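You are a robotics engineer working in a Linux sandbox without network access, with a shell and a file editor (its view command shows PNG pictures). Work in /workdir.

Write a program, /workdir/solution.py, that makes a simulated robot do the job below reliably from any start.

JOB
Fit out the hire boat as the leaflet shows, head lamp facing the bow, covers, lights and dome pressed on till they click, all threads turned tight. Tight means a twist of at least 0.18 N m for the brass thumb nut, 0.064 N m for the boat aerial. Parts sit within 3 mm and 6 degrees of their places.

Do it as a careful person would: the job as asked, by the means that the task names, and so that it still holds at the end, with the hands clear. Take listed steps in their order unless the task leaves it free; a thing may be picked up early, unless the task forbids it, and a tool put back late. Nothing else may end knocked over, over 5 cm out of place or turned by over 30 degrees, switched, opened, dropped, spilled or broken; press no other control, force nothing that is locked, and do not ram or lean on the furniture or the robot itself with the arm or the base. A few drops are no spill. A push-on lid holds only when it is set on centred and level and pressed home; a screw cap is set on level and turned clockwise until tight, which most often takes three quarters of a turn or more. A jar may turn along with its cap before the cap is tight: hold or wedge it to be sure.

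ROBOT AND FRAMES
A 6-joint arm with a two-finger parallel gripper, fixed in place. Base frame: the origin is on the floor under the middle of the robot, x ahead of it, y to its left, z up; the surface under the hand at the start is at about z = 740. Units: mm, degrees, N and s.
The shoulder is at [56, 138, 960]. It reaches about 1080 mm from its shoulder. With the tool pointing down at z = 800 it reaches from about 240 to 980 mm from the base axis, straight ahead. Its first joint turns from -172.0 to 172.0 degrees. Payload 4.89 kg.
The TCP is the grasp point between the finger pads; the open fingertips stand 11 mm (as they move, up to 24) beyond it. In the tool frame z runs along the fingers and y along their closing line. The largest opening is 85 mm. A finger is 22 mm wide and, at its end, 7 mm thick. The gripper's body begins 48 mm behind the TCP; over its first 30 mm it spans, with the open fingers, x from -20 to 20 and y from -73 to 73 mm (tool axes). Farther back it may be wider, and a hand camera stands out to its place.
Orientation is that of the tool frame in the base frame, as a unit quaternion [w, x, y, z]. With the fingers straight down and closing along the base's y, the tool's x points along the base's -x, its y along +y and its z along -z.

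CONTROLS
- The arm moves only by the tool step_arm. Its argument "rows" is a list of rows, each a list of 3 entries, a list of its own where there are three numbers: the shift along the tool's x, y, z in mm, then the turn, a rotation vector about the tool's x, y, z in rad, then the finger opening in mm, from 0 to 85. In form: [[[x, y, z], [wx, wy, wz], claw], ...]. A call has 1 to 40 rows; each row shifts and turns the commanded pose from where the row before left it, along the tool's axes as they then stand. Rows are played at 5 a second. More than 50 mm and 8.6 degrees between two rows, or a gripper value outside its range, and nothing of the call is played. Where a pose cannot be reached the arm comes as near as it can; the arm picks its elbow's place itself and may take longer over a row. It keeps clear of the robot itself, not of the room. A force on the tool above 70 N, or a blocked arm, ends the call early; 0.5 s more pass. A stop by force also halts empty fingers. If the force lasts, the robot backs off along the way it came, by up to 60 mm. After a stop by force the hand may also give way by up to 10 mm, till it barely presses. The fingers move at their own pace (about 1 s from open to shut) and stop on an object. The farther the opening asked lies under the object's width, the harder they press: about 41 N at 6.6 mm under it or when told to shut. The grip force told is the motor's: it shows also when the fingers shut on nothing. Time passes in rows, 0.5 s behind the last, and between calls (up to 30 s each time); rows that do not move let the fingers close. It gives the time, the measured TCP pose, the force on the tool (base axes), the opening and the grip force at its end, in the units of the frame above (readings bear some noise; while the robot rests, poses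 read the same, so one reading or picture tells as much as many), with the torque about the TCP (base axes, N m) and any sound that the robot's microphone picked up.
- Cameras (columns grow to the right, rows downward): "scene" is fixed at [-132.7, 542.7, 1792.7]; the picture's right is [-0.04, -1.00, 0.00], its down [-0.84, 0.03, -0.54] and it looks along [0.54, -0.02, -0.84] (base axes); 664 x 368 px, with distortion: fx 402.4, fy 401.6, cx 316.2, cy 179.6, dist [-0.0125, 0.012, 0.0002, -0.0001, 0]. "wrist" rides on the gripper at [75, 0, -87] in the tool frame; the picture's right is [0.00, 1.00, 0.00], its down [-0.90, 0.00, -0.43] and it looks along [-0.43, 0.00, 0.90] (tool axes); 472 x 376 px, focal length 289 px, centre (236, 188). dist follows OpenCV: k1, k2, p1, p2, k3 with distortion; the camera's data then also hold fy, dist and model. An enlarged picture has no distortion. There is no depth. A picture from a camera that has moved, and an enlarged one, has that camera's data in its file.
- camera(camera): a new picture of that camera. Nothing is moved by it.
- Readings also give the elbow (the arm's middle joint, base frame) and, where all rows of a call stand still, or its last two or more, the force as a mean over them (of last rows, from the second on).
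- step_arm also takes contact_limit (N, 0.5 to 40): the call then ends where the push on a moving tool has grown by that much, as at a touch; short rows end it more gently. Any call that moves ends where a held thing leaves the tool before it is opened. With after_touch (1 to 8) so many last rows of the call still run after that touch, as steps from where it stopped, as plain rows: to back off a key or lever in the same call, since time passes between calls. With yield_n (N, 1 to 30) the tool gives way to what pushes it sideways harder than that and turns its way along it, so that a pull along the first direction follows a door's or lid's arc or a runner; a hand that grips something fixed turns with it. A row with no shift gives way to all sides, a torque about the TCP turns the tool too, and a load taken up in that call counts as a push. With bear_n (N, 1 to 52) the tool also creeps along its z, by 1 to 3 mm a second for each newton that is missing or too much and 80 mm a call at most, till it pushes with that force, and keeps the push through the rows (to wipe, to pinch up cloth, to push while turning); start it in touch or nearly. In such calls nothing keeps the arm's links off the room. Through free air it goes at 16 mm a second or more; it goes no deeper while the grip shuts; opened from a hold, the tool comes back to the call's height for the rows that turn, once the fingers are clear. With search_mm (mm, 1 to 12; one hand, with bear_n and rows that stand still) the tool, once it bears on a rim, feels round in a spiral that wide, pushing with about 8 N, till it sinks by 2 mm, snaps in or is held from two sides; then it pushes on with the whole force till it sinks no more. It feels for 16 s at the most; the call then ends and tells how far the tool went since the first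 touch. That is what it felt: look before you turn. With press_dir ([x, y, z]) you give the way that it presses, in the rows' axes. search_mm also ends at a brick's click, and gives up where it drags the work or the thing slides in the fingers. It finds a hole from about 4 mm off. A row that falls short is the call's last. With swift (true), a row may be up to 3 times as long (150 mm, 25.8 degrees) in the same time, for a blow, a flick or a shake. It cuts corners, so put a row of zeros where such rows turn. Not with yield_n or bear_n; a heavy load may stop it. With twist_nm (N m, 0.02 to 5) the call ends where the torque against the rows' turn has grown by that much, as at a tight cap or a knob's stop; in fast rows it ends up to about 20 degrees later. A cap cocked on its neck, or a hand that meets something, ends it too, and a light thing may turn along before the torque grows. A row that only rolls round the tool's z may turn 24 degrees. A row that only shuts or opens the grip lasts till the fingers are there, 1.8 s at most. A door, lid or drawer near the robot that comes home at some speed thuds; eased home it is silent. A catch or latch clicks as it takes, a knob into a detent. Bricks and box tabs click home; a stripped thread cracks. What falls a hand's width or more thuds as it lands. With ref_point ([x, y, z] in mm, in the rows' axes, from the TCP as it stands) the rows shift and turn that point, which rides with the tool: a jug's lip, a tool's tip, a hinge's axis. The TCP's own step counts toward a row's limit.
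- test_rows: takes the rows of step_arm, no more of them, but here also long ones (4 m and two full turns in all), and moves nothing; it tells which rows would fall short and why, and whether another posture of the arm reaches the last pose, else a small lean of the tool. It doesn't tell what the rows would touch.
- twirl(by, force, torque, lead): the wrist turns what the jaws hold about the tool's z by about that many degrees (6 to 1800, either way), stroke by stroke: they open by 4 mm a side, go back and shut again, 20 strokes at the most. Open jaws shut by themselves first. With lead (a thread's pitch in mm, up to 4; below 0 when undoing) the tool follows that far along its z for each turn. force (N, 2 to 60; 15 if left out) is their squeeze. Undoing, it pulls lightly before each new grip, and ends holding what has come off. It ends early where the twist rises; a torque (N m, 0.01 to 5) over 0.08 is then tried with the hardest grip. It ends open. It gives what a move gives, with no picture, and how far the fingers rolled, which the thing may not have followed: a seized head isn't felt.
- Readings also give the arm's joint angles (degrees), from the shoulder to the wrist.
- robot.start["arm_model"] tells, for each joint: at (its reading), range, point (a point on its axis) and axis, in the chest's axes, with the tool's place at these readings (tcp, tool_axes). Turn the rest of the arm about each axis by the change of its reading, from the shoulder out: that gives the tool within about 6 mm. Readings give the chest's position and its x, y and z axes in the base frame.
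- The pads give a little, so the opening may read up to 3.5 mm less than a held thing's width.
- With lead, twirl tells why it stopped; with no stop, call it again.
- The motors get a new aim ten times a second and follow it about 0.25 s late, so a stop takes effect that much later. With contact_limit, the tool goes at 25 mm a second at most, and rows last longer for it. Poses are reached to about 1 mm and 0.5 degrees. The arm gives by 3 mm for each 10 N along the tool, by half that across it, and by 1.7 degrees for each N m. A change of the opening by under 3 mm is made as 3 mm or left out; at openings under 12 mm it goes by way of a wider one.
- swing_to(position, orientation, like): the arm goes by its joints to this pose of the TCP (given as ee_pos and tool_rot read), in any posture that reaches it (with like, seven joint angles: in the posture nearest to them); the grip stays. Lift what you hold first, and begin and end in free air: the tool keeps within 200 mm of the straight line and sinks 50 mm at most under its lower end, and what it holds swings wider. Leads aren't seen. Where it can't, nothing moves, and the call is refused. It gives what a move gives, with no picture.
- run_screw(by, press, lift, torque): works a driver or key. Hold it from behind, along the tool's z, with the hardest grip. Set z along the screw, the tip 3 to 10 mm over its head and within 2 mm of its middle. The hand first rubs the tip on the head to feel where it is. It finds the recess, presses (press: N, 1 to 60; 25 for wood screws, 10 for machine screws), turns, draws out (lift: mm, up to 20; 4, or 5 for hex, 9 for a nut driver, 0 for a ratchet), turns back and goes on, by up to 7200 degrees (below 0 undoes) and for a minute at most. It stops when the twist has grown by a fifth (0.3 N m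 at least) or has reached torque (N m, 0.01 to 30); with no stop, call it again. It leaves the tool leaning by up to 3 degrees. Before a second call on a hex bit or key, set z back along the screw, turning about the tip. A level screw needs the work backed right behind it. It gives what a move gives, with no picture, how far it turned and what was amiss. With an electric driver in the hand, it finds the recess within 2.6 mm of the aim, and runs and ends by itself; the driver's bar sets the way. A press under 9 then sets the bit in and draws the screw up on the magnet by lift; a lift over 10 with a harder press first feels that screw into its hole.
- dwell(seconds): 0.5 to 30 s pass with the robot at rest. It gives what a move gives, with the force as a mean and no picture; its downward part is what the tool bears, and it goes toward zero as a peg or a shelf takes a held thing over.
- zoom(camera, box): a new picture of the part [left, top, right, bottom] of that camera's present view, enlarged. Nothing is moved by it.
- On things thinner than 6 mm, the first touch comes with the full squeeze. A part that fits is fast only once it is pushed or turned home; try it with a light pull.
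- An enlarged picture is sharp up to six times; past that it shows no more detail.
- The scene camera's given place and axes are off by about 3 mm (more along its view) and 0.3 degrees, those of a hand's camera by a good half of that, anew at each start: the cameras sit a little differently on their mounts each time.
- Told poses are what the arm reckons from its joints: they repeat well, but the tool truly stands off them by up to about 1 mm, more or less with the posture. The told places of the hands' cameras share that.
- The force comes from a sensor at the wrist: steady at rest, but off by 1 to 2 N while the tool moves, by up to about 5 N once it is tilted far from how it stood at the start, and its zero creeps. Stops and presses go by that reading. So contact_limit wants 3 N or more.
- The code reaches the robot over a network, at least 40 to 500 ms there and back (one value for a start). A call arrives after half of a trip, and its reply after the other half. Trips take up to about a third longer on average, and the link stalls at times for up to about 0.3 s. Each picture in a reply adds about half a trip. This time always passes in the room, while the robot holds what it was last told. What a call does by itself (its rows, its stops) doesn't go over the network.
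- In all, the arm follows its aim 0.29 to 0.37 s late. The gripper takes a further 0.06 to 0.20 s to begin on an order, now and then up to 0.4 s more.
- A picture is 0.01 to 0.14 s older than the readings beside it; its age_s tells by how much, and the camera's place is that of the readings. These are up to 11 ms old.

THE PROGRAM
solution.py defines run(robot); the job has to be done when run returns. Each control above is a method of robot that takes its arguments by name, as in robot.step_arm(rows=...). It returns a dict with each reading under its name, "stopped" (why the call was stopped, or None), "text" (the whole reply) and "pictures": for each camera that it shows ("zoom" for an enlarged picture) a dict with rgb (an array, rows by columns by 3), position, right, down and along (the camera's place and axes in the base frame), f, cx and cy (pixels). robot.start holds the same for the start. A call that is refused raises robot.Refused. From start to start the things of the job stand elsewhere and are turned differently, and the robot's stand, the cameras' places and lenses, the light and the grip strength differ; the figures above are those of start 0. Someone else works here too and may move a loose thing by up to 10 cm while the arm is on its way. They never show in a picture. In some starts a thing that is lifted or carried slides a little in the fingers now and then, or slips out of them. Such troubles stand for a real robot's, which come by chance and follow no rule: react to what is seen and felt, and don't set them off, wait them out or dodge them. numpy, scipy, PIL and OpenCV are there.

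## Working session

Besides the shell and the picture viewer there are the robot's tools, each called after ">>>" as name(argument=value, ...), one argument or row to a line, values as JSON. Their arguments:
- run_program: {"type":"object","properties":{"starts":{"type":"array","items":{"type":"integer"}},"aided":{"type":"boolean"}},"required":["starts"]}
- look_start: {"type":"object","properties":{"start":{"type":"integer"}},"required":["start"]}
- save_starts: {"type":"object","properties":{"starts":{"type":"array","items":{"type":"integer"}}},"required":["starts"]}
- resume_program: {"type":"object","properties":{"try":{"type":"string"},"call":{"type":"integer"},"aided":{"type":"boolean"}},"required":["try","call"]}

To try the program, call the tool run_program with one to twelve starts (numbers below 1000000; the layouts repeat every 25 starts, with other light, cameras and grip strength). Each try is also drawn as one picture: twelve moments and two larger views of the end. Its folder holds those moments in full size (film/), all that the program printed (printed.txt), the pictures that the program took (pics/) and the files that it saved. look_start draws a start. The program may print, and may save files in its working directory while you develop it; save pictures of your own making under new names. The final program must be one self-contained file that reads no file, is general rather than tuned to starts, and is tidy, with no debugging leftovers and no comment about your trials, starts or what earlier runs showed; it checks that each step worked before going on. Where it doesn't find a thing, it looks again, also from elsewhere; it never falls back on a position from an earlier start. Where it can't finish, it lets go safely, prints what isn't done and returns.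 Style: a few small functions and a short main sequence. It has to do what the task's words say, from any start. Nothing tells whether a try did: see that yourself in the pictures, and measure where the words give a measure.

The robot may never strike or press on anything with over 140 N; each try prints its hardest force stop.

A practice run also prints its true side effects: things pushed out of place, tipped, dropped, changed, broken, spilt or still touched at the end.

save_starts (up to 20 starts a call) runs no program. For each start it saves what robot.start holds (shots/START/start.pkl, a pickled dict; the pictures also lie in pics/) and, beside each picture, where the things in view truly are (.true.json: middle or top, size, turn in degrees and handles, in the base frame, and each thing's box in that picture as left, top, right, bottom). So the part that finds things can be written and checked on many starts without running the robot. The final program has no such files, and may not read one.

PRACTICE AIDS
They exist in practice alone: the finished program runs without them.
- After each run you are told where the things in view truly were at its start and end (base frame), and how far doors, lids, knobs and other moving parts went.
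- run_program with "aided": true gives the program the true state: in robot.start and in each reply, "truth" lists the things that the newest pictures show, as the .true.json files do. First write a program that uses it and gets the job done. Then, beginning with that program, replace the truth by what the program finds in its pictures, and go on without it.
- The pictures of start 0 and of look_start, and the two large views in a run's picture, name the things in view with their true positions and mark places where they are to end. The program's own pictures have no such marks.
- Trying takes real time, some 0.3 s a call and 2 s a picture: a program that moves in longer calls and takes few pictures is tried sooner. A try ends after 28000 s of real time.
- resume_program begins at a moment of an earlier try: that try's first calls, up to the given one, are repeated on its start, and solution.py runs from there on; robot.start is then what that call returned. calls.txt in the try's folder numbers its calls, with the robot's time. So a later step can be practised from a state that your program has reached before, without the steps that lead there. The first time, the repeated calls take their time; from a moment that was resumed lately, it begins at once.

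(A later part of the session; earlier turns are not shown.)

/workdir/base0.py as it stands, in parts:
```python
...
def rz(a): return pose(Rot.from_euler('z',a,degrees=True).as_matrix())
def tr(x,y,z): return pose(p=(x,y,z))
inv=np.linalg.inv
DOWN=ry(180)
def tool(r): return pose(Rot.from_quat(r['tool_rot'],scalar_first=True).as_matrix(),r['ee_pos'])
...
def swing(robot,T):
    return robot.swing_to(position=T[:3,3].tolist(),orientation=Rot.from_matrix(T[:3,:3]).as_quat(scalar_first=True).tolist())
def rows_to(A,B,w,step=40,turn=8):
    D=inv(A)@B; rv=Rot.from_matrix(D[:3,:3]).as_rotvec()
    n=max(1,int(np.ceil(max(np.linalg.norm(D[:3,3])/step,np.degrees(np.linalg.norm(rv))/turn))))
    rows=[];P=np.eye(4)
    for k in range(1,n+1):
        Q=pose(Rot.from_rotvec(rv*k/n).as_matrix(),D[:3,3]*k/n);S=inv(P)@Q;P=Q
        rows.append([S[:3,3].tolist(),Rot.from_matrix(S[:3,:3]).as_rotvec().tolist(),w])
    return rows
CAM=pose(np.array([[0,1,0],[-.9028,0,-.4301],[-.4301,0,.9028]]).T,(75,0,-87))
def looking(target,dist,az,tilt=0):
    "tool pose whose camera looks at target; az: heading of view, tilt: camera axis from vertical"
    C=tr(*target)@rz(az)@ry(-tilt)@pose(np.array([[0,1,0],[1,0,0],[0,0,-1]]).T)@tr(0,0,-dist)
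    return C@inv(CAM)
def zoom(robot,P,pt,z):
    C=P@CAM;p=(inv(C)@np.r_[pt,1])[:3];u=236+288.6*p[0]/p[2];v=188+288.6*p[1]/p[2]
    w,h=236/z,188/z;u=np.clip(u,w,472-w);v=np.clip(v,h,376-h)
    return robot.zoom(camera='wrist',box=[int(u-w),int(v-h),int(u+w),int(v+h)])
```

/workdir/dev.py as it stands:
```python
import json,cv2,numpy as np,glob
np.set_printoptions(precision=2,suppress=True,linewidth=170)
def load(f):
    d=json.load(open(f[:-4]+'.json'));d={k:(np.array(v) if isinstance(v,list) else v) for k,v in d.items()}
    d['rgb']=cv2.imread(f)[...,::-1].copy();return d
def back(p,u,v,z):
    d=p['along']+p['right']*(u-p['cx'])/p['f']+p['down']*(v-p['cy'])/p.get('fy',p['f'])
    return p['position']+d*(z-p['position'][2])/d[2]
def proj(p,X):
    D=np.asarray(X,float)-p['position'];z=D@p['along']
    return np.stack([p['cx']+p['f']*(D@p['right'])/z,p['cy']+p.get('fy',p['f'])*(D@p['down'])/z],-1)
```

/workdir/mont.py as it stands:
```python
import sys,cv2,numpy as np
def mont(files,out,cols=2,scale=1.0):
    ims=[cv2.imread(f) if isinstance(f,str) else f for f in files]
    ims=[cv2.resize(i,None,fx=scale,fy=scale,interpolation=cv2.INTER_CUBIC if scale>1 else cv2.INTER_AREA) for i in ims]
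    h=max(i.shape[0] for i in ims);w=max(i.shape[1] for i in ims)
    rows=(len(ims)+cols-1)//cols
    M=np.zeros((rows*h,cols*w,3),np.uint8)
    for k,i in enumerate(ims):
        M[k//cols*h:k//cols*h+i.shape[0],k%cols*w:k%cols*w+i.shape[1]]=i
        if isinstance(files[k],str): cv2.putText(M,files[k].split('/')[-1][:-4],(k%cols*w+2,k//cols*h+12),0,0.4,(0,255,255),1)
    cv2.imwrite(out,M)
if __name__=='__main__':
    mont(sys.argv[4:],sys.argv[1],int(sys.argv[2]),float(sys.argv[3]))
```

>>> run_program(
  starts=[0],
)

```text
start 0: the program ran to its end; ended at 82 s after 112 calls; force stops 0; side effects: none; picture: runs/005_start0/film.png
truly, at the start (base frame, mm): hire boat hull middle [562.0, 421.0, 827.0], turned -45.0 degrees; boat power pack middle [947.0, 165.0, 763.0], turned -36.0 degrees; boat power pack middle [760.0, 71.0, 763.0], turned 134.0 degrees; radio receiver middle [764.0, 451.0, 760.0], turned -1.0 degrees; speed controller middle [635.0, 578.0, 760.0], turned 18.0 degrees; drive motor middle [111.0, 576.0, 764.0], turned -166.0 degrees; drive motor middle [176.0, 705.0, 764.0], turned -124.0 degrees; bait hopper middle [224.0, 852.0, 767.0], turned -40.0 degrees; bait hopper middle [512.0, 781.0, 767.0], turned 165.0 degrees; boat cowl middle [338.0, 388.0, 761.0], turned 133.0 degrees; boat handle middle [559.0, 154.0, 761.0], turned 144.0 degrees; motor cover middle [393.0, 710.0, 760.0], turned 7.0 degrees; motor cover middle [254.0, 601.0, 760.0], turned -36.0 degrees; brass thumb nut middle [809.0, 139.0, 748.0], turned 103.0 degrees; brass thumb nut middle [714.0, 156.0, 748.0], turned 20.0 degrees; red side light middle [949.0, 252.0, 751.0], turned -23.0 degrees
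truly, at the end (base frame, mm): hire boat hull middle [562.0, 421.0, 827.0], turned -45.0 degrees; boat power pack middle [947.0, 165.0, 763.0], turned -36.0 degrees; boat power pack middle [760.0, 71.0, 763.0], turned 134.0 degrees; radio receiver middle [764.0, 451.0, 760.0], turned -1.0 degrees; speed controller middle [635.0, 578.0, 760.0], turned 18.0 degrees; drive motor middle [111.0, 576.0, 764.0], turned -166.0 degrees; drive motor middle [176.0, 705.0, 764.0], turned -124.0 degrees; bait hopper middle [224.0, 852.0, 767.0], turned -40.0 degrees; bait hopper middle [512.0, 781.0, 767.0], turned 165.0 degrees; boat cowl middle [338.0, 388.0, 761.0], turned 133.0 degrees; boat handle middle [559.0, 154.0, 761.0], turned 144.0 degrees; motor cover middle [393.0, 710.0, 760.0], turned 7.0 degrees; motor cover middle [254.0, 601.0, 760.0], turned -36.0 degrees; brass thumb nut middle [809.0, 139.0, 748.0], turned 103.0 degrees; brass thumb nut middle [714.0, 156.0, 748.0], turned 20.0 degrees; red side light middle [949.0, 252.0, 751.0], turned -23.0 degrees
[0.5 0.  0.4] [0.3 0.  0.5] [ 0.05  0.36 -0.61]
[0.3  0.39 0.28] [0.35 0.31 0.5 ] [ 0.04 -0.08 -0.12]
[0.12 0.38 0.54] [0.03 0.36 0.51] [ 0.   -0.   -0.61]
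[0.62 0.7  0.35] [0.55 0.82 0.15] [-0.37  0.35 -0.36]
[0.4  0.64 0.38] [0.38 0.62 0.52] [-0.28  0.27 -0.01]
[0.79 0.42 0.22] [0.6  0.81 0.32] [-0.14  0.74 -0.52]
[0.18 0.1  0.33] [0.13 0.1  0.25] [-0.03  0.05 -0.  ]
[0.52 0.32 0.13] [0.39 0.04 0.19] [-0.01  0.6  -0.41]
[ 0.4   0.11 -0.2 ] [ 0.29 -0.3  -0.4 ] [ 0.13 -0.19 -0.59]
[ 0.37 -0.25 -0.1 ] [ 0.24 -0.21  0.1 ] [ 0.14 -0.09 -0.13]
[-0.13  0.33 -0.7 ] [-0.05  0.11 -0.79] [ 0.4  -0.41 -0.45]
[-0.09  0.31 -0.39] [-0.02  0.2  -0.28] [ 0.49 -0.06  0.44]
[-0.42  0.3  -1.1 ] [-0.64  0.15 -0.84] [ 0.04 -0.44 -0.5 ]
[-0.5   0.53 -0.93] [-0.54  0.45 -0.78] [-0.17 -0.31 -0.61]
[-0.25  0.35 -0.84] [-0.42  0.52 -0.87] [-0.83  0.35 -0.37]
[ 0.   -0.57 -1.4 ] [ 0.   -0.28 -1.1 ] [ 0.38 -0.08 -0.08]
[ 0.43  0.35 -0.68] [ 0.37  0.28 -0.71] [-0.33 -0.05 -0.01]
[ 0.11  0.57 -1.16] [-0.06  0.85 -1.13] [-0.12  0.33 -0.41]
!! None [-11.22 -16.19   0.66]
[-11.22 -16.19   0.66] [-11.16 -16.12   0.62] [-0.2   0.06 -0.24]
!! None [-19.04 304.06   5.08]
[-19.04 304.06   5.08] [-18.92 304.13   5.14] [ 0.26 -0.16  0.15]
[0.1 1.  0.2] [0.  1.1 0. ] [-0.42  0.01 -0.26]
[ 0.25  1.41 -0.23] [ 0.32  1.48 -0.21] [0.14 0.14 0.18]
[-0.38  1.77 -0.38] [-0.45  1.84 -0.01] [0.11 0.4  0.  ]
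```

```bash
cd /workdir; cd runs/005_start0/pics; ls *.png | tr '\n' ' '; cd /workdir; python3 mont.py tmp/a.png 6 0.7 $(ls runs/005_start0/pics/*zoom.png | sed -n '1,24p')
```

```text
000_scene.png 000_wrist.png 006_wrist.png 007_zoom.png 008_zoom.png 009_zoom.png 010_zoom.png 011_zoom.png 012_zoom.png 018_wrist.png 019_zoom.png 020_zoom.png 021_zoom.png 022_zoom.png 023_zoom.png 024_zoom.png 030_wrist.png 031_zoom.png 032_zoom.png 033_zoom.png 034_zoom.png 035_zoom.png 036_zoom.png 042_wrist.png 043_zoom.png 044_zoom.png 045_zoom.png 046_zoom.png 047_zoom.png 048_zoom.png 057_wrist.png 058_zoom.png 059_zoom.png 060_zoom.png 061_zoom.png 067_wrist.png 068_zoom.png 069_zoom.png 070_zoom.png 071_zoom.png 077_wrist.png 078_zoom.png 079_zoom.png 080_zoom.png 081_zoom.png 087_wrist.png 088_zoom.png 089_zoom.png 093_zoom.png 094_zoom.png 098_wrist.png 099_zoom.png 100_zoom.png 103_zoom.png 104_zoom.png 108_scene.png 111_zoom.png 112_zoom.png 116_wrist.png 117_zoom.png 118_zoom.png 119_zoom.png 120_zoom.png 121_zoom.png 122_zoom.png 123_zoom.png 124_zoom.png 125_zoom.png 
```

View /workdir/tmp/a.png

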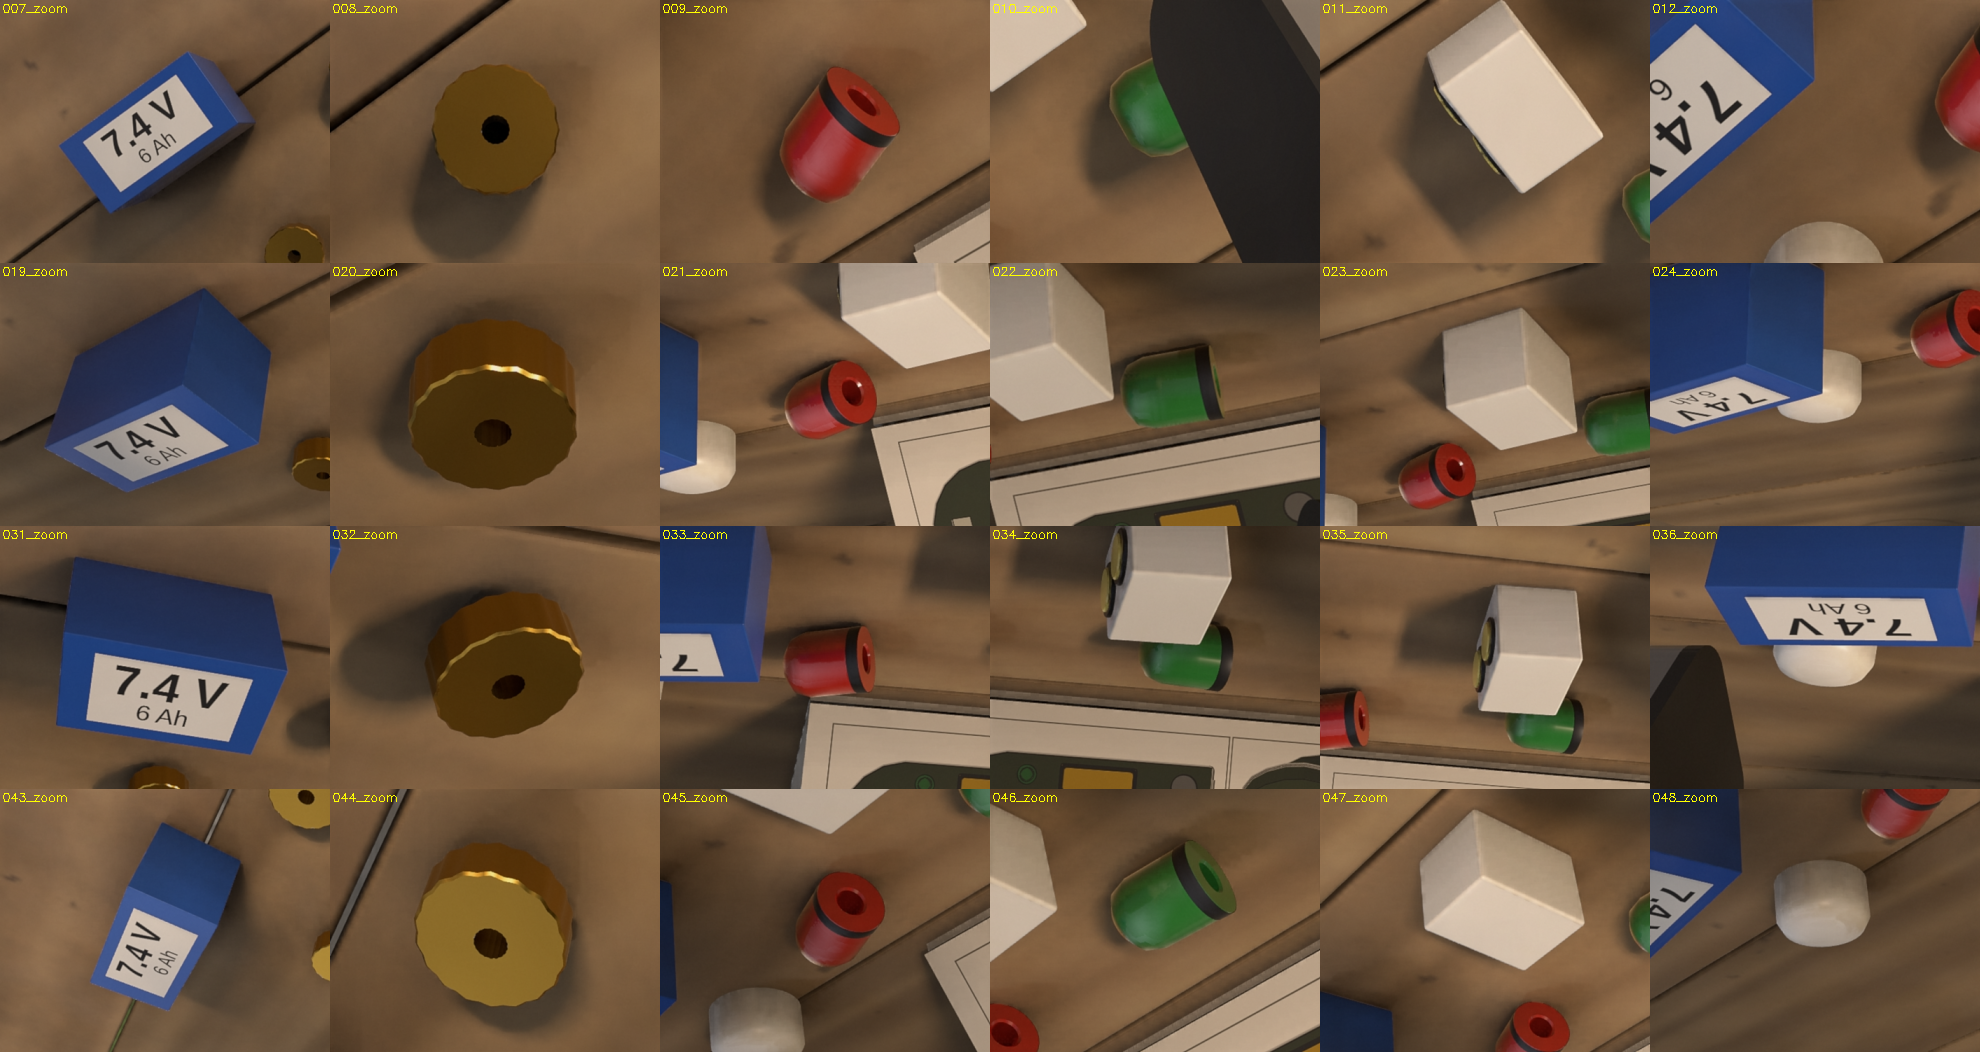

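```bash
cd /workdir; P=runs/005_start0/pics; python3 mont.py tmp/a.png 6 0.7 $P/0{58,59,60,61,68,69,70,71,78,79,80,81,88,89,93,94,99}_zoom.png $P/1{00,03,04,11,12}_zoom.png $P/116_wrist.png $P/098_wrist.png
```

```text
(no output)
```

View /workdir/tmp/a.png

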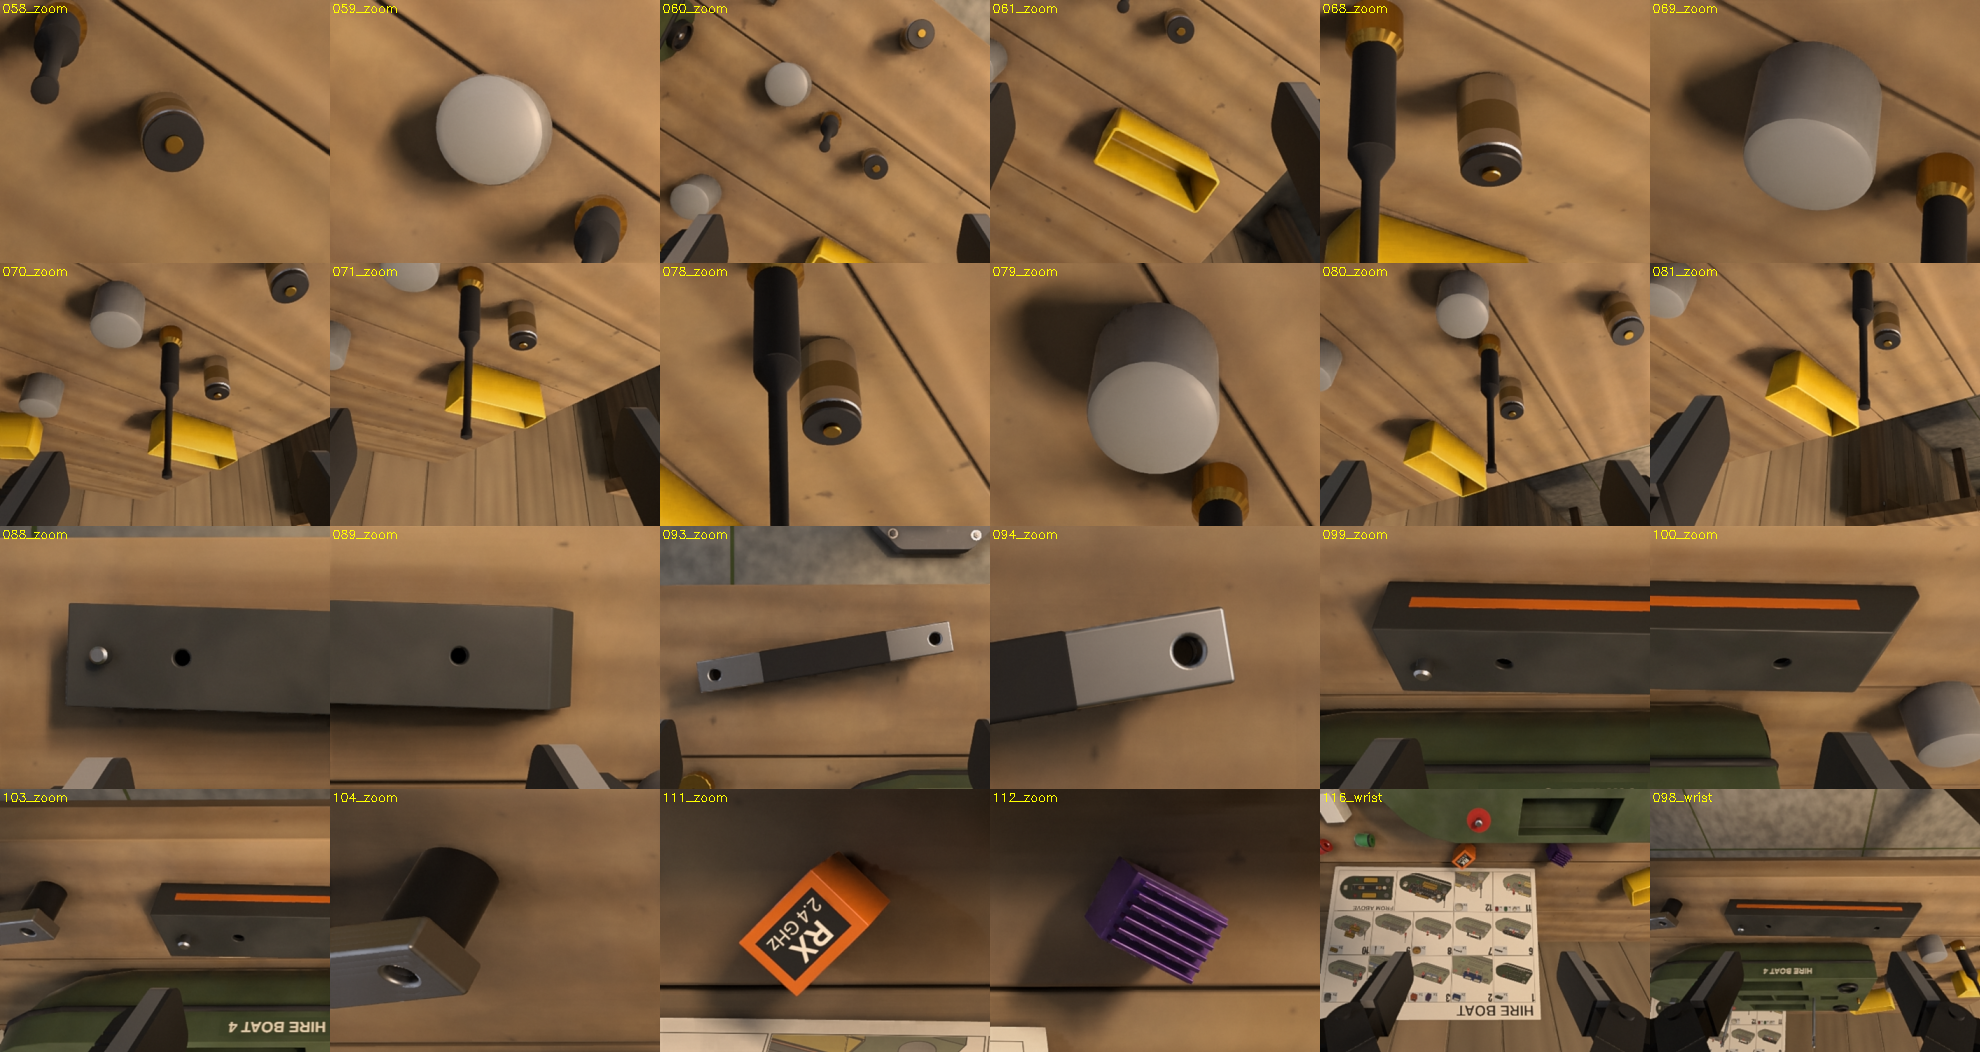

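```bash
cd /workdir; python3 - <<'E'
from dev import *
# mosaic of the leaflet zooms, turned upright
S=3.2
base=load('runs/005_start0/pics/116_wrist.png')
out=np.zeros((int(376*S*1.0),int(472*S),3),np.uint8)
for k in range(117,126):
    p=load(f'runs/005_start0/pics/{k}_zoom.png')
    s=base['f']*S/p['f']
    M=np.array([[s,0,236*S-p['cx']*s],[0,s,188*S-p['cy']*s]])
    cv2.warpAffine(p['rgb'],M,out.shape[1::-1],out,borderMode=cv2.BORDER_TRANSPARENT,flags=cv2.INTER_CUBIC)
out=out[330:1080,20:1030][::-1,::-1,::-1]
cv2.imwrite('tmp/a.png',cv2.resize(out,None,fx=1.7,fy=1.7,interpolation=cv2.INTER_CUBIC))
E
```

```text
(no output)
```

View /workdir/tmp/a.png

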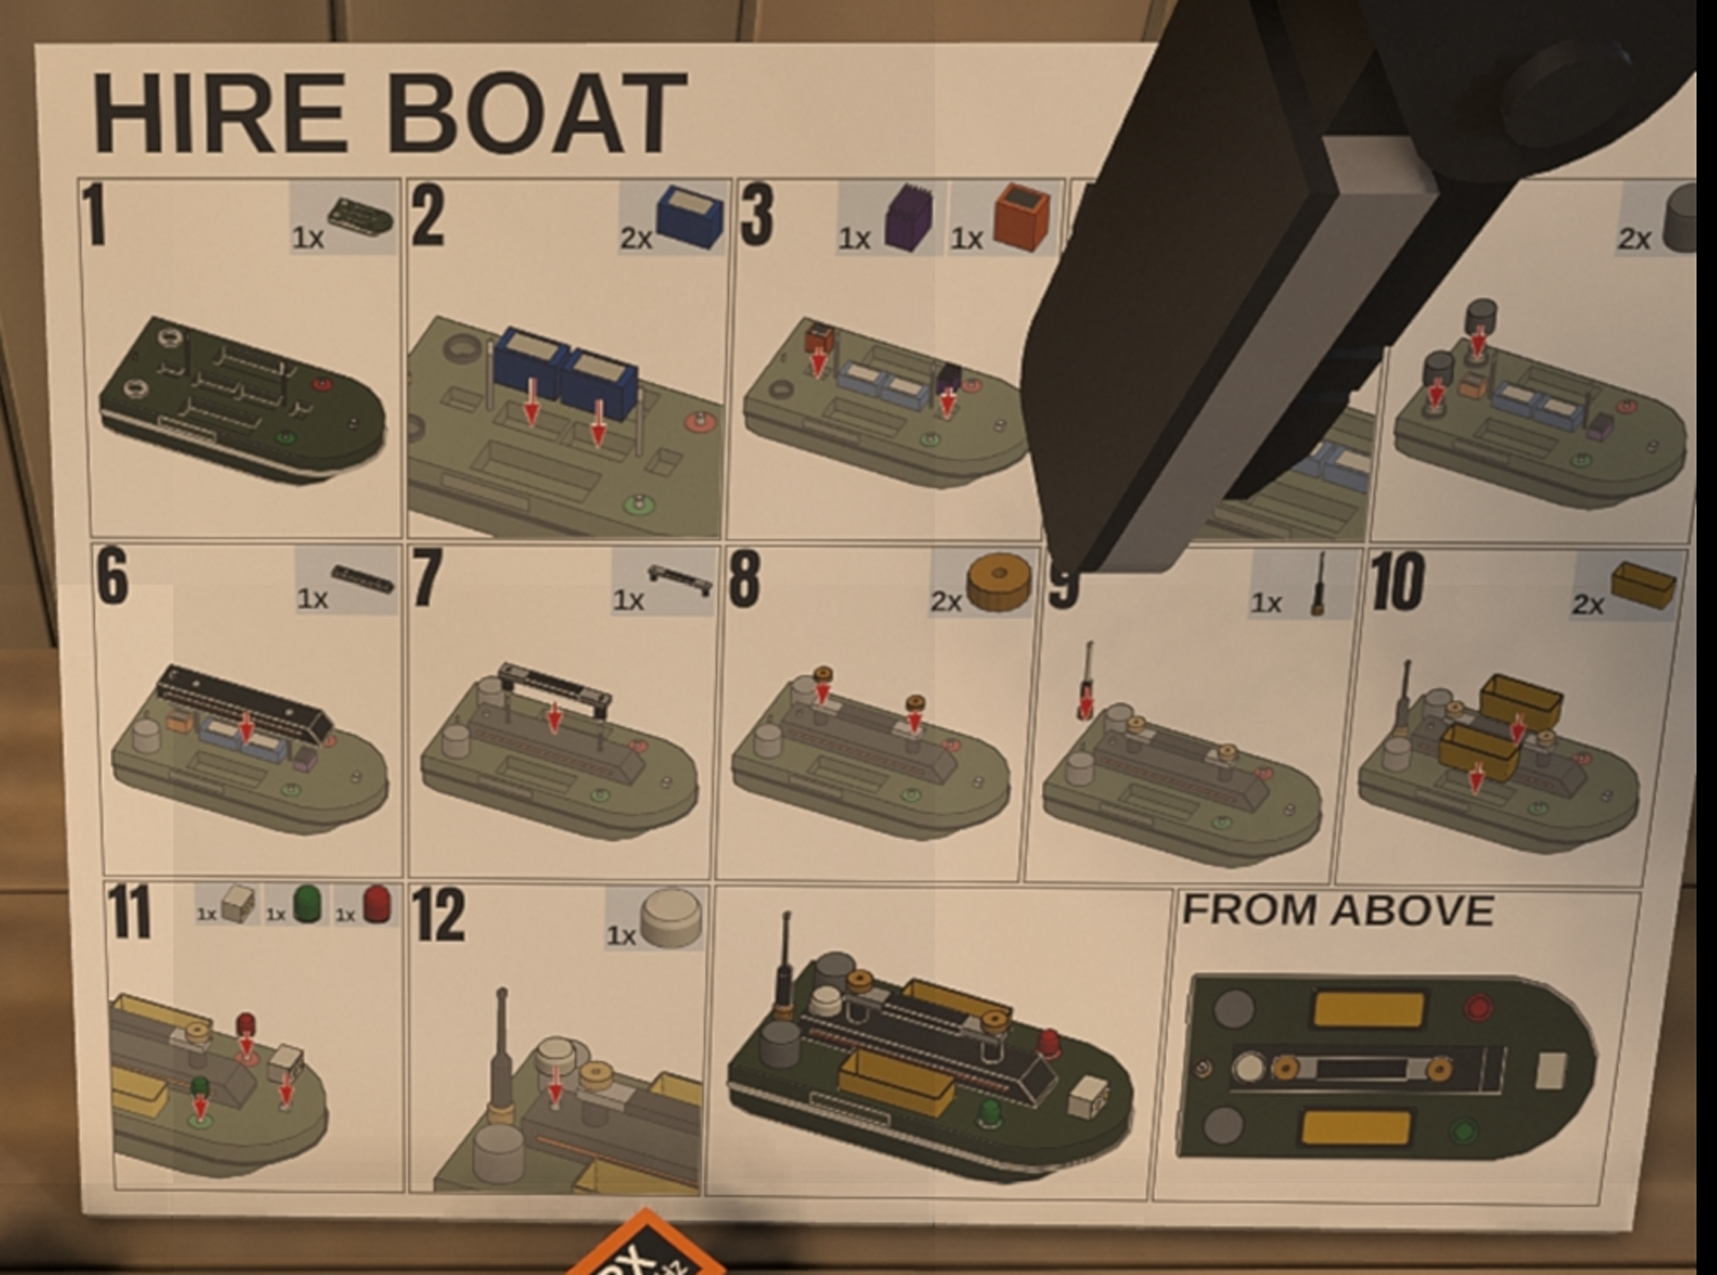

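```bash
cd /workdir; python3 - <<'E'
import json,pickle,numpy as np
from base0 import *
sz={}
for s in range(12):
    t=json.load(open(f'shots/{s}/pics/000_scene.true.json'))
    for x in t['things']: sz.setdefault(x['name'],set()).add(tuple(x['size'])+tuple(x['foot_top_z']))
    d=pickle.load(open(f'shots/{s}/start.pkl','rb'));p=d['pictures']['wrist']
    C=pose(np.array([p['right'],p['down'],p['along']]).T,p['position'])
    print((inv(C)@np.r_[d['ee_pos'],1])[:3],(inv(CAM)@[0,0,0,1])[:3], (inv(tool(d))@C)[:3,2]*100)
print(sz)
E
mkdir -p src; cat > src/a_geom.py <<'E'
# ---------------------------------------------------------------- geometry

def pose(rotation=np.eye(3), position=(0, 0, 0)):
    T = np.eye(4)
    T[:3, :3], T[:3, 3] = rotation, position
    return T


def shift(x, y, z):
    return pose(position=(x, y, z))


def turn(axis, degrees):
    i, j = {"x": (1, 2), "y": (2, 0), "z": (0, 1)}[axis]
    c, s = math.cos(math.radians(degrees)), math.sin(math.radians(degrees))
    T = np.eye(4)
    T[i, i], T[i, j], T[j, i], T[j, j] = c, -s, s, c
    return T


def nudge(d):
    """Pose from a shift in mm and a rotation vector in degrees."""
    return pose(cv2.Rodrigues(np.radians(np.array(d[3:], float)))[0], d[:3])


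def between(A, B):
    """The nudge that leads from pose A to pose B, in A's axes."""
    D = inv(A) @ B
    return np.r_[D[:3, 3], Rotation.from_matrix(D[:3, :3]).as_rotvec(degrees=True)]


def moved(T, points):
    return np.asarray(points, float) @ T[:3, :3].T + T[:3, 3]


def heading(vector):
    return math.degrees(math.atan2(vector[1], vector[0]))


def wrap(degrees):
    return (degrees + 180) % 360 - 180


def rect(x, y, length, width, z):
    return np.array([(x + i * length / 2, y + j * width / 2, z) for i, j in ((1, 1), (-1, 1), (-1, -1), (1, -1))])


def ring(x, y, radius, z, sides=36):
    a = np.arange(sides) * 2 * np.pi / sides
    return np.c_[x + radius * np.cos(a), y + radius * np.sin(a), np.full(sides, z)]


def box(x, y, length, width, z0, z1):
    return np.r_[rect(x, y, length, width, z0), rect(x, y, length, width, z1)]


def lathe(x, y, *profile, sides=36):
    return np.vstack([ring(x, y, radius, z, sides) for radius, z in profile])


class Shape:
    """A union of convex solids with flat marks on it, and points along all its edges."""

    def __init__(self, solids, marks=(), spacing=2.0):
        self.solids = [np.asarray(s, float) for s in solids]
        self.corners = np.vstack(self.solids)
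        self.low, self.high = self.corners.min(0), self.corners.max(0)
        self.middle = (self.low + self.high) / 2
        self.radius = norm(self.corners - self.middle, axis=1).max()
        self.planes, edges = [], []
        for solid in self.solids:
            hull = ConvexHull(solid)
            self.planes.append(np.unique(hull.equations.round(5), axis=0))
            normals = hull.equations[:, :3]
            for i, neighbours in enumerate(hull.neighbors):
                for k, j in enumerate(neighbours):
                    if j > i and normals[i] @ normals[j] < 0.9999:
                        edges.append((*solid[np.delete(hull.simplices[i], k)], normals[i], normals[j], False))
        for loop in marks:
            normal = np.cross(loop[1] - loop[0], loop[2] - loop[1])
            edges += [(a, b, normal / norm(normal), normal / norm(normal), True) for a, b in zip(loop, np.roll(loop, -1, 0))]
        rows = []
        for a, b, left, right, mark in edges:
            count = max(1, round(norm(b - a) / spacing))
            rows += [np.r_[a + (b - a) * (k + 0.5) / count, (b - a) / norm(b - a), left, right, mark or left @ right < 0.75]
                     for k in range(count)]
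        self.points, self.tangents, self.left, self.right, sharp = np.split(np.array(rows), [3, 6, 9, 12], axis=1)
        self.sharp = sharp[:, 0] > 0

    def blocks(self, points, eye, margin=0.0):
        """Which of the points are hidden from the eye by this shape, grown by the margin."""
        hidden = np.zeros(len(points), bool)
        for planes in self.planes:
            depth = points @ planes[:, :3].T + planes[:, 3] - margin
            rate = (eye - points) @ planes[:, :3].T + 1e-9
            enter = np.where(rate < 0, -depth / rate, 0).max(1)
            leave = np.where(rate > 0, -depth / rate, 1).min(1)
            hidden |= enter < leave
        return hidden

    def distance(self, points):
        return np.min([(points @ planes[:, :3].T + planes[:, 3]).max(1) for planes in self.planes], axis=0)

    def edges_seen(self, eye):
        """Points and tangents of the outline, creases and marks as seen from the eye."""
        rays = eye - self.points
        left, right = (rays * self.left).sum(1) > 0, (rays * self.right).sum(1) > 0
        chosen = np.flatnonzero((left != right) | (left & self.sharp))
        if len(self.planes) > 1:
            chosen = chosen[~self.blocks(self.points[chosen], eye, -0.3)]
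        return self.points[chosen], self.tangents[chosen]
E
cat > src/head.py <<'E'
import itertools
import math

import cv2
import numpy as np
from numpy.linalg import inv, norm
from scipy.spatial import ConvexHull
from scipy.spatial.transform import Rotation


E
cat > meas.py <<'E'
# offline measuring of model dimensions
exec(open('/workdir/src/head.py').read()+open('/workdir/src/a_geom.py').read())
from dev import load
from scipy.spatial import cKDTree
np.set_printoptions(precision=2,suppress=True,linewidth=170)
def campose(p): 
    return pose(Rotation.from_matrix(np.array([p['right'],p['down'],p['along']]).T).as_matrix(),p['position'])
def pr(p,C,X):
    Y=moved(inv(C),X);return Y[:,:2]/Y[:,2:]*p['f']+[p['cx']-.5*HALF,p['cy']-.5*HALF]
HALF=1
def samples(p,C,S,T):
    eye=moved(inv(T),C[:3,3]);P,D=S.edges_seen(eye)
    u=pr(p,C,moved(T,P));t=pr(p,C,moved(T,P+.1*D))-u;t/=norm(t,axis=1)[:,None]+1e-12
    return u,np.c_[-t[:,1],t[:,0]]
def found(p,u,n,R):
    if 'g' not in p: p['g']=cv2.GaussianBlur(np.sqrt(p['rgb'].astype(np.float32)+8)*16,(0,0),.7)
    h,w=p['g'].shape[:2];ok=(u[:,0]>R)&(u[:,0]<w-R)&(u[:,1]>R)&(u[:,1]<h-R);u,n=u[ok],n[ok]
    if not len(u): return u,np.zeros(0)
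    s=np.arange(-R-1,R+1.01,.25);q=(u[:,None]+n[:,None]*s[None,:,None]).astype(np.float32)
    pf=cv2.remap(p['g'],q[...,0],q[...,1],cv2.INTER_CUBIC)
    g=norm(pf[:,4:]-pf[:,:-4],axis=2);s=s[2:-2]
    pk=(g[:,1:-1]>=g[:,2:])&(g[:,1:-1]>=g[:,:-2]);g=g[:,1:-1]*pk;s=s[1:-1]
    k=(g*np.exp(-.5*(s/R*1.3)**2)).argmax(1);st=g[np.arange(len(k)),k];ok=st>3
    return (u+n*s[k][:,None])[ok],np.minimum(st[ok]/12,1)
def fit(pics,build,x0,free,Rs=(10,6,4,3,2,2),verbose=True):
    "build(x)->(Shape,T,E); E: camera correction"
    x=dict(x0)
    for R in Rs:
        S,T,E=build(x)
        obs=[found(p,*samples(p,campose(p)@E,S,T),R) for p in pics]
        def res(x,idx=None):
            S,T,E=build(x);out=[]
            for p,(q,w) in zip(pics,obs):
                if not len(q): continue
                u,n=samples(p,campose(p)@E,S,T);i=cKDTree(u).query(q)[1]
                out.append(np.c_[(q-u[i]),n[i]])
            return np.vstack(out)
        a=res(x);n0=a[:,2:];r=(a[:,:2]*n0).sum(1);w0=np.concatenate([w for q,w in obs])
        J=[]
        for k in free:
            y=dict(x);y[k]+=.05;b=res(y);dot=(b[:,2:]*n0).sum(1)
            j=((b[:,:2]*b[:,2:]).sum(1)*np.sign(dot)-r)/.05;j[(abs(dot)<.95)|(abs(j)>40)]=0;J.append(j)
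        J=np.array(J).T;d=np.zeros(len(free))
        for it in range(10):
            w=w0/(1+((r+J@d)/(R/4))**2);Hs=J.T@(J*w[:,None])+np.eye(len(free))*3
            d=-np.linalg.solve(Hs,J.T@(w*r))
        for k,v in zip(free,d): x[k]+=v
    sd=np.sqrt(np.diag(inv(Hs)))
    if verbose: print('n',len(r),'med',np.median(abs(r+J@d)).round(2),' '.join(f'{k}={x[k]:.2f}'+('?' if s>.3 else '') for k,s in zip(free,sd)))
    return x
def draw(p,S,T,E=np.eye(4),sc=1):
    im=cv2.resize(p['rgb'][...,::-1],None,fx=sc,fy=sc,interpolation=cv2.INTER_CUBIC);u,n=samples(p,campose(p)@E,S,T)
    for a in ((u+.5)*sc-.5).round().astype(int):
        if 0<=a[0]<im.shape[1] and 0<=a[1]<im.shape[0]: cv2.circle(im,tuple(map(int,a)),1 if sc>=1 else 0,(255,255,0),-1)
    return im
E
cat > m1.py <<'E'
from meas import *
import glob,pickle,meas,sys
from mont import mont
meas.HALF=int(sys.argv[1])
pics=[load(f) for f in sorted(glob.glob('runs/004_start0/pics/*zoom.png'))]
x=dict(X=562,Y=421,Z=826,A=-45,e0=0,e1=0,e2=0,e3=0,e4=0,e5=0,L=450,W=210,hx=-30,hy=69,hl=128,hw=48,p1=8,p2=-68,pl=72,pw=38,rx=-148,rl=38,rw=28,cx=83,cl=28,cw=38,lx=90,ly=72,lr=16,mx=-175,my=66,mr=19.5,mh=10,mi=15,
 s1=57,s2=-113,sh=88,sr=4,qx=175,qs=12,qh=12,gr=4.5,gh=12,ax=-206,ar=3,ah=12,bx=120)
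cache={}
def build(x):
    key=tuple(v for k,v in x.items() if k[0] not in 'XYZAe')
    if key not in cache:
        g=type('o',(),x);a=np.radians(np.arange(-90,91,180/11))
        out=np.r_[[(-g.L/2,-g.W/2)],np.c_[g.bx+(g.L/2-g.bx)*np.cos(a)/np.cos(a).max(),g.W/2*np.sin(a)],[(-g.L/2,g.W/2)]]
        so=[np.r_[np.c_[out,np.zeros(len(out))],np.c_[out*.9,np.full(len(out),-4)]]]+[lathe(s,0,(g.sr,0),(g.sr,g.sh)) for s in (g.s1,g.s2)]+[lathe(g.mx,s*g.my,(g.mr,0),(g.mr,g.mh)) for s in (1,-1)]
        so+=[lathe(g.lx,s*g.ly,(g.gr,0),(g.gr,g.gh-1.5),(g.gr-1,g.gh)) for s in (1,-1)]+[box(g.qx,0,g.qs,g.qs,0,g.qh),lathe(g.ax,0,(g.ar,0),(g.ar,g.ah))]
        mk=[rect(g.hx,s*g.hy,g.hl,g.hw,0) for s in (1,-1)]+[rect(p,0,g.pl,g.pw,0) for p in (g.p1,g.p2)]+[rect(g.rx,0,g.rl,g.rw,0),rect(g.cx,0,g.cl,g.cw,0)]+[ring(g.lx,s*g.ly,g.lr,0) for s in (1,-1)]+[ring(g.mx,s*g.my,g.mi,g.mh) for s in (1,-1)]
        cache[key]=Shape(so,mk,3)
    return cache[key],shift(x['X'],x['Y'],x['Z'])@turn('z',x['A']),nudge([x[f'e{i}'] for i in range(6)])
x=fit(pics,build,x,['X','Y','Z','A','e0','e1','e2','e3','e4','e5'],(14,10,8))
x=fit(pics,build,x,[k for k in x if k not in ('L',)],(12,8,6,4,3))
pickle.dump(x,open('tmp/hull.pkl','wb'))
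mont([draw(pics[i],*build(x)) for i in (0,4,6,8,9,10,11,12)],'tmp/a.png',4)
E
time python3 m1.py 1
```

```text
[  0.21  30.22 111.65] [  0.    30.29 110.8 ] [-43.01  -0.1   90.28]
[ -0.04  30.22 111.2 ] [  0.    30.29 110.8 ] [-43.    -0.02  90.28]
[ -0.06  30.04 111.72] [  0.    30.29 110.8 ] [-42.94  -0.03  90.31]
[  0.04  29.93 111.81] [  0.    30.29 110.8 ] [-43.1   -0.04  90.24]
[  0.02  29.84 111.63] [  0.    30.29 110.8 ] [-43.06   0.02  90.25]
[ -0.14  30.02 111.72] [  0.    30.29 110.8 ] [-43.06   0.03  90.25]
[ -0.2   30.18 111.73] [  0.    30.29 110.8 ] [-43.11   0.    90.23]
[  0.24  30.24 111.7 ] [  0.    30.29 110.8 ] [-42.99  -0.15  90.29]
[  0.02  29.88 111.57] [  0.    30.29 110.8 ] [-43.03  -0.03  90.26]
[ -0.15  29.28 111.59] [  0.    30.29 110.8 ] [-43.19  -0.05  90.19]
[ -0.44  29.92 111.54] [  0.    30.29 110.8 ] [-42.92   0.21  90.32]
[  0.3   30.21 111.35] [  0.    30.29 110.8 ] [-43.05  -0.17  90.26]
{'hire boat hull': {(450.0, 210.0, 174.0, 740.0, 914.0)}, 'boat power pack': {(70.0, 36.0, 46.0, 740.0, 786.0)}, 'radio receiver': {(36.0, 26.0, 40.0, 740.0, 780.0)}, 'speed controller': {(26.0, 36.0, 41.0, 740.0, 781.0)}, 'drive motor': {(28.0, 28.0, 48.0, 740.0, 788.0)}, 'bait hopper': {(130.0, 50.0, 55.0, 740.0, 795.0)}, 'boat cowl': {(300.0, 54.0, 42.0, 740.0, 782.0)}, 'boat handle': {(196.0, 24.0, 42.0, 740.0, 782.0)}, 'motor cover': {(46.0, 46.0, 40.0, 740.0, 780.0)}, 'brass thumb nut': {(30.0, 30.0, 17.0, 740.0, 757.0)}, 'red side light': {(23.0, 23.0, 29.0, 740.0, 763.0)}}
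n 7714 med 0.89 X=561.52 Y=420.62 Z=825.05 A=-44.51 e0=-1.98 e1=0.83 e2=2.55 e3=0.21 e4=0.27 e5=-0.40
n 7811 med 0.43 X=560.83 Y=421.19 Z=825.10 A=-44.12 e0=-2.68 e1=1.04 e2=1.84 e3=0.25 e4=0.39 e5=-0.76 W=210.10 hx=-29.11 hy=69.35 hl=129.03 hw=48.78 p1=8.91 p2=-67.49 pl=72.00 pw=37.87 rx=-146.87 rl=38.17 rw=26.97 cx=84.23 cl=27.31 cw=35.37 lx=91.55 ly=72.30 lr=16.22 mx=-175.44 my=66.82 mr=18.29 mh=7.82 mi=16.06 s1=56.83 s2=-114.45 sh=88.90 sr=2.93 qx=179.45 qs=11.81 qh=10.08 gr=5.03 gh=8.94 ax=-207.97 ar=2.06 ah=13.07 bx=115.17
real	0m37.445s
user	0m37.261s
sys	0m0.810s
```

View /workdir/tmp/a.png

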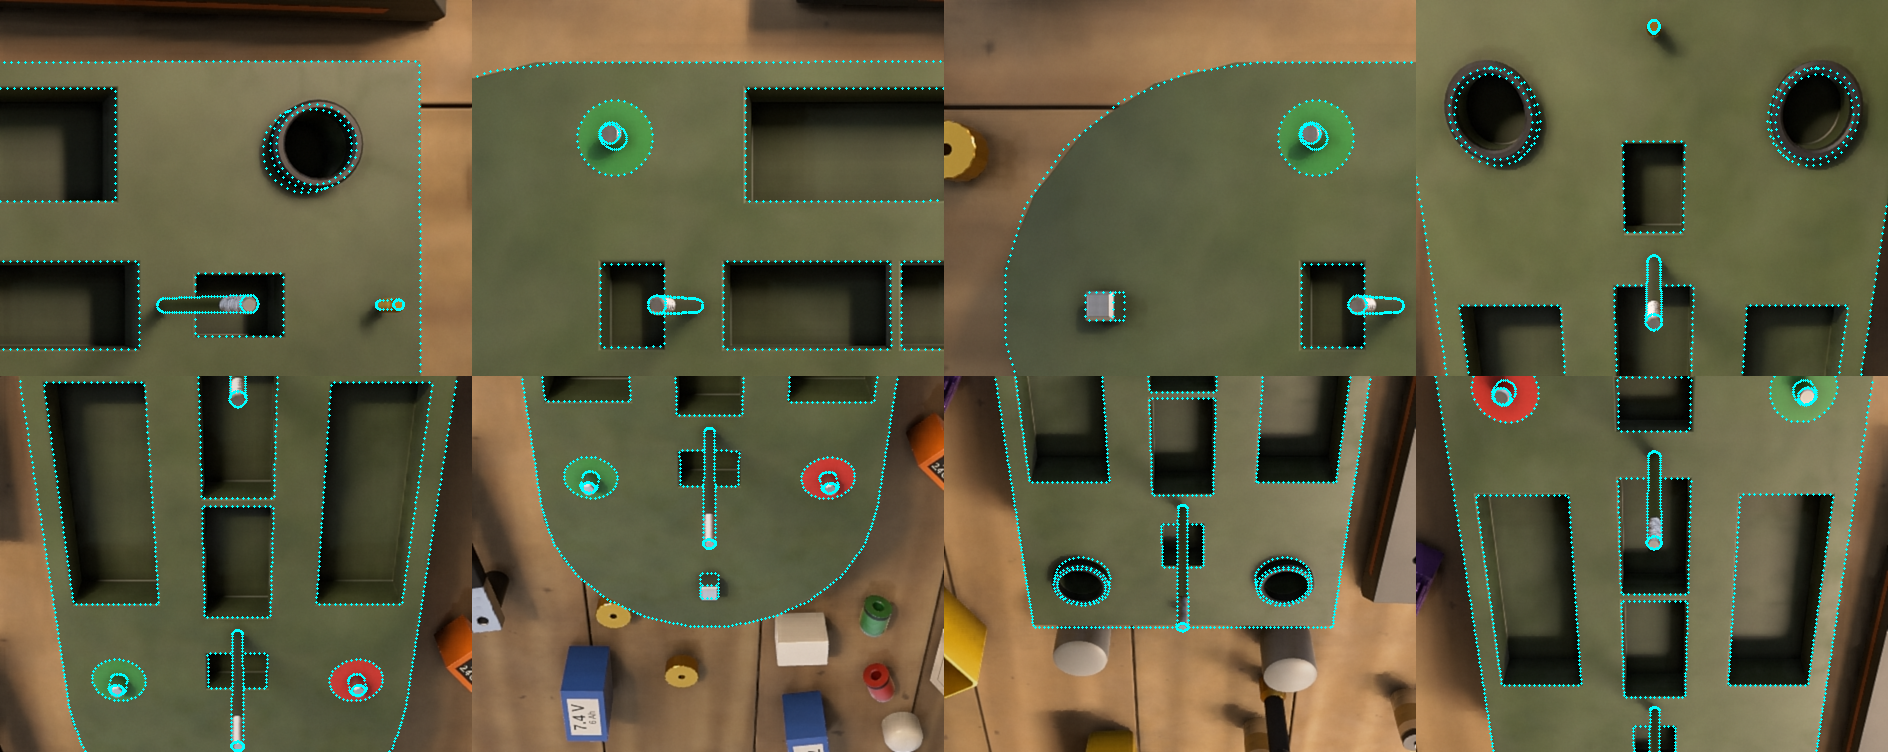

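```bash
cd /workdir; sed -i 's/(75,0,-87))/(75.1,0,-87.9))/' base0.py; cat > e3.py <<'E'
def run(robot):
    r=robot.start
    P=tool(r);W=85
    def go(B,**k):
        nonlocal P,r
        rows=rows_to(P,B,W)
        for i in range(0,len(rows),40):
            r=robot.step_arm(rows=rows[i:i+40],**k)
        P=B
        E=inv(B)@tool(r)
        if r['stopped'] or np.linalg.norm(E[:3,3])>3: print('!!',r['stopped'],E[:3,3]);P=tool(r)
        r=robot.dwell(seconds=0.6)
        print(np.round(inv(B)@tool(r),1)[:3,3],end='')
    H=tr(561,421,825)@rz(-44.3)
    hp=lambda *a:(H@[*a,1])[:3]
    for a in (0,-75,-150,-75,0,75,150):
        go(tr(562,421,1000)@rz(25+a)@DOWN)
        robot.camera(camera='wrist');zoom(robot,P,hp(0,0,0),1.8)
    go(tr(562,421,1050)@rz(60)@DOWN)
    for az,tilt in ((45,25),(95,45),(0,45)):
        go(looking(hp(-185,0,0),260,az,tilt));robot.camera(camera='wrist')
        for p,z in (((-175,67,5),4),((-175,-67,5),4),((-208,0,5),6),((-114,0,80),4),((-147,0,0),4)): zoom(robot,P,hp(*p),z)
        go(tr(0,0,60)@P)
        go(looking(hp(110,0,0),260,az,tilt));robot.camera(camera='wrist')
        for p,z in (((91,72,5),5),((91,-72,5),5),((179,0,5),6),((57,0,80),4),((84,0,0),4)): zoom(robot,P,hp(*p),z)
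        go(tr(0,0,60)@P)
    # gripper
    s=robot.start['pictures']['scene']
    for az,W in ((0,85),(90,85),(90,30),(180,30)):
        go(tr(330,560,1150)@rz(60)@DOWN)
        C=pose(np.array([s['along'],-s['right'],-s['down']]).T,(330,560,1150))
        go(C@DOWN@rz(-az if az<180 else -150))
        c=(P@[0,0,-110,1])[:3]-s['position'];u=s['cx']+s['f']*(c@s['right'])/(c@s['along']);v=s['cy']+s['f']*(c@s['down'])/(c@s['along'])
        robot.zoom(camera='scene',box=[int(u-160),int(max(0,v-95)),int(u+160),int(max(0,v-95))+190])
    go(tr(330,560,1150)@rz(60)@DOWN)
    go(tr(330,700,1000)@rz(60)@DOWN)
    for W in (85,54,36,23,0):
        r=robot.step_arm(rows=[[[0,0,0],[0,0,0],W]]);print(W,r['gripper_width'],r['gripper_force']);robot.camera(camera='wrist')
E
cat base0.py e3.py > solution.py
```

```text
(no output)
```

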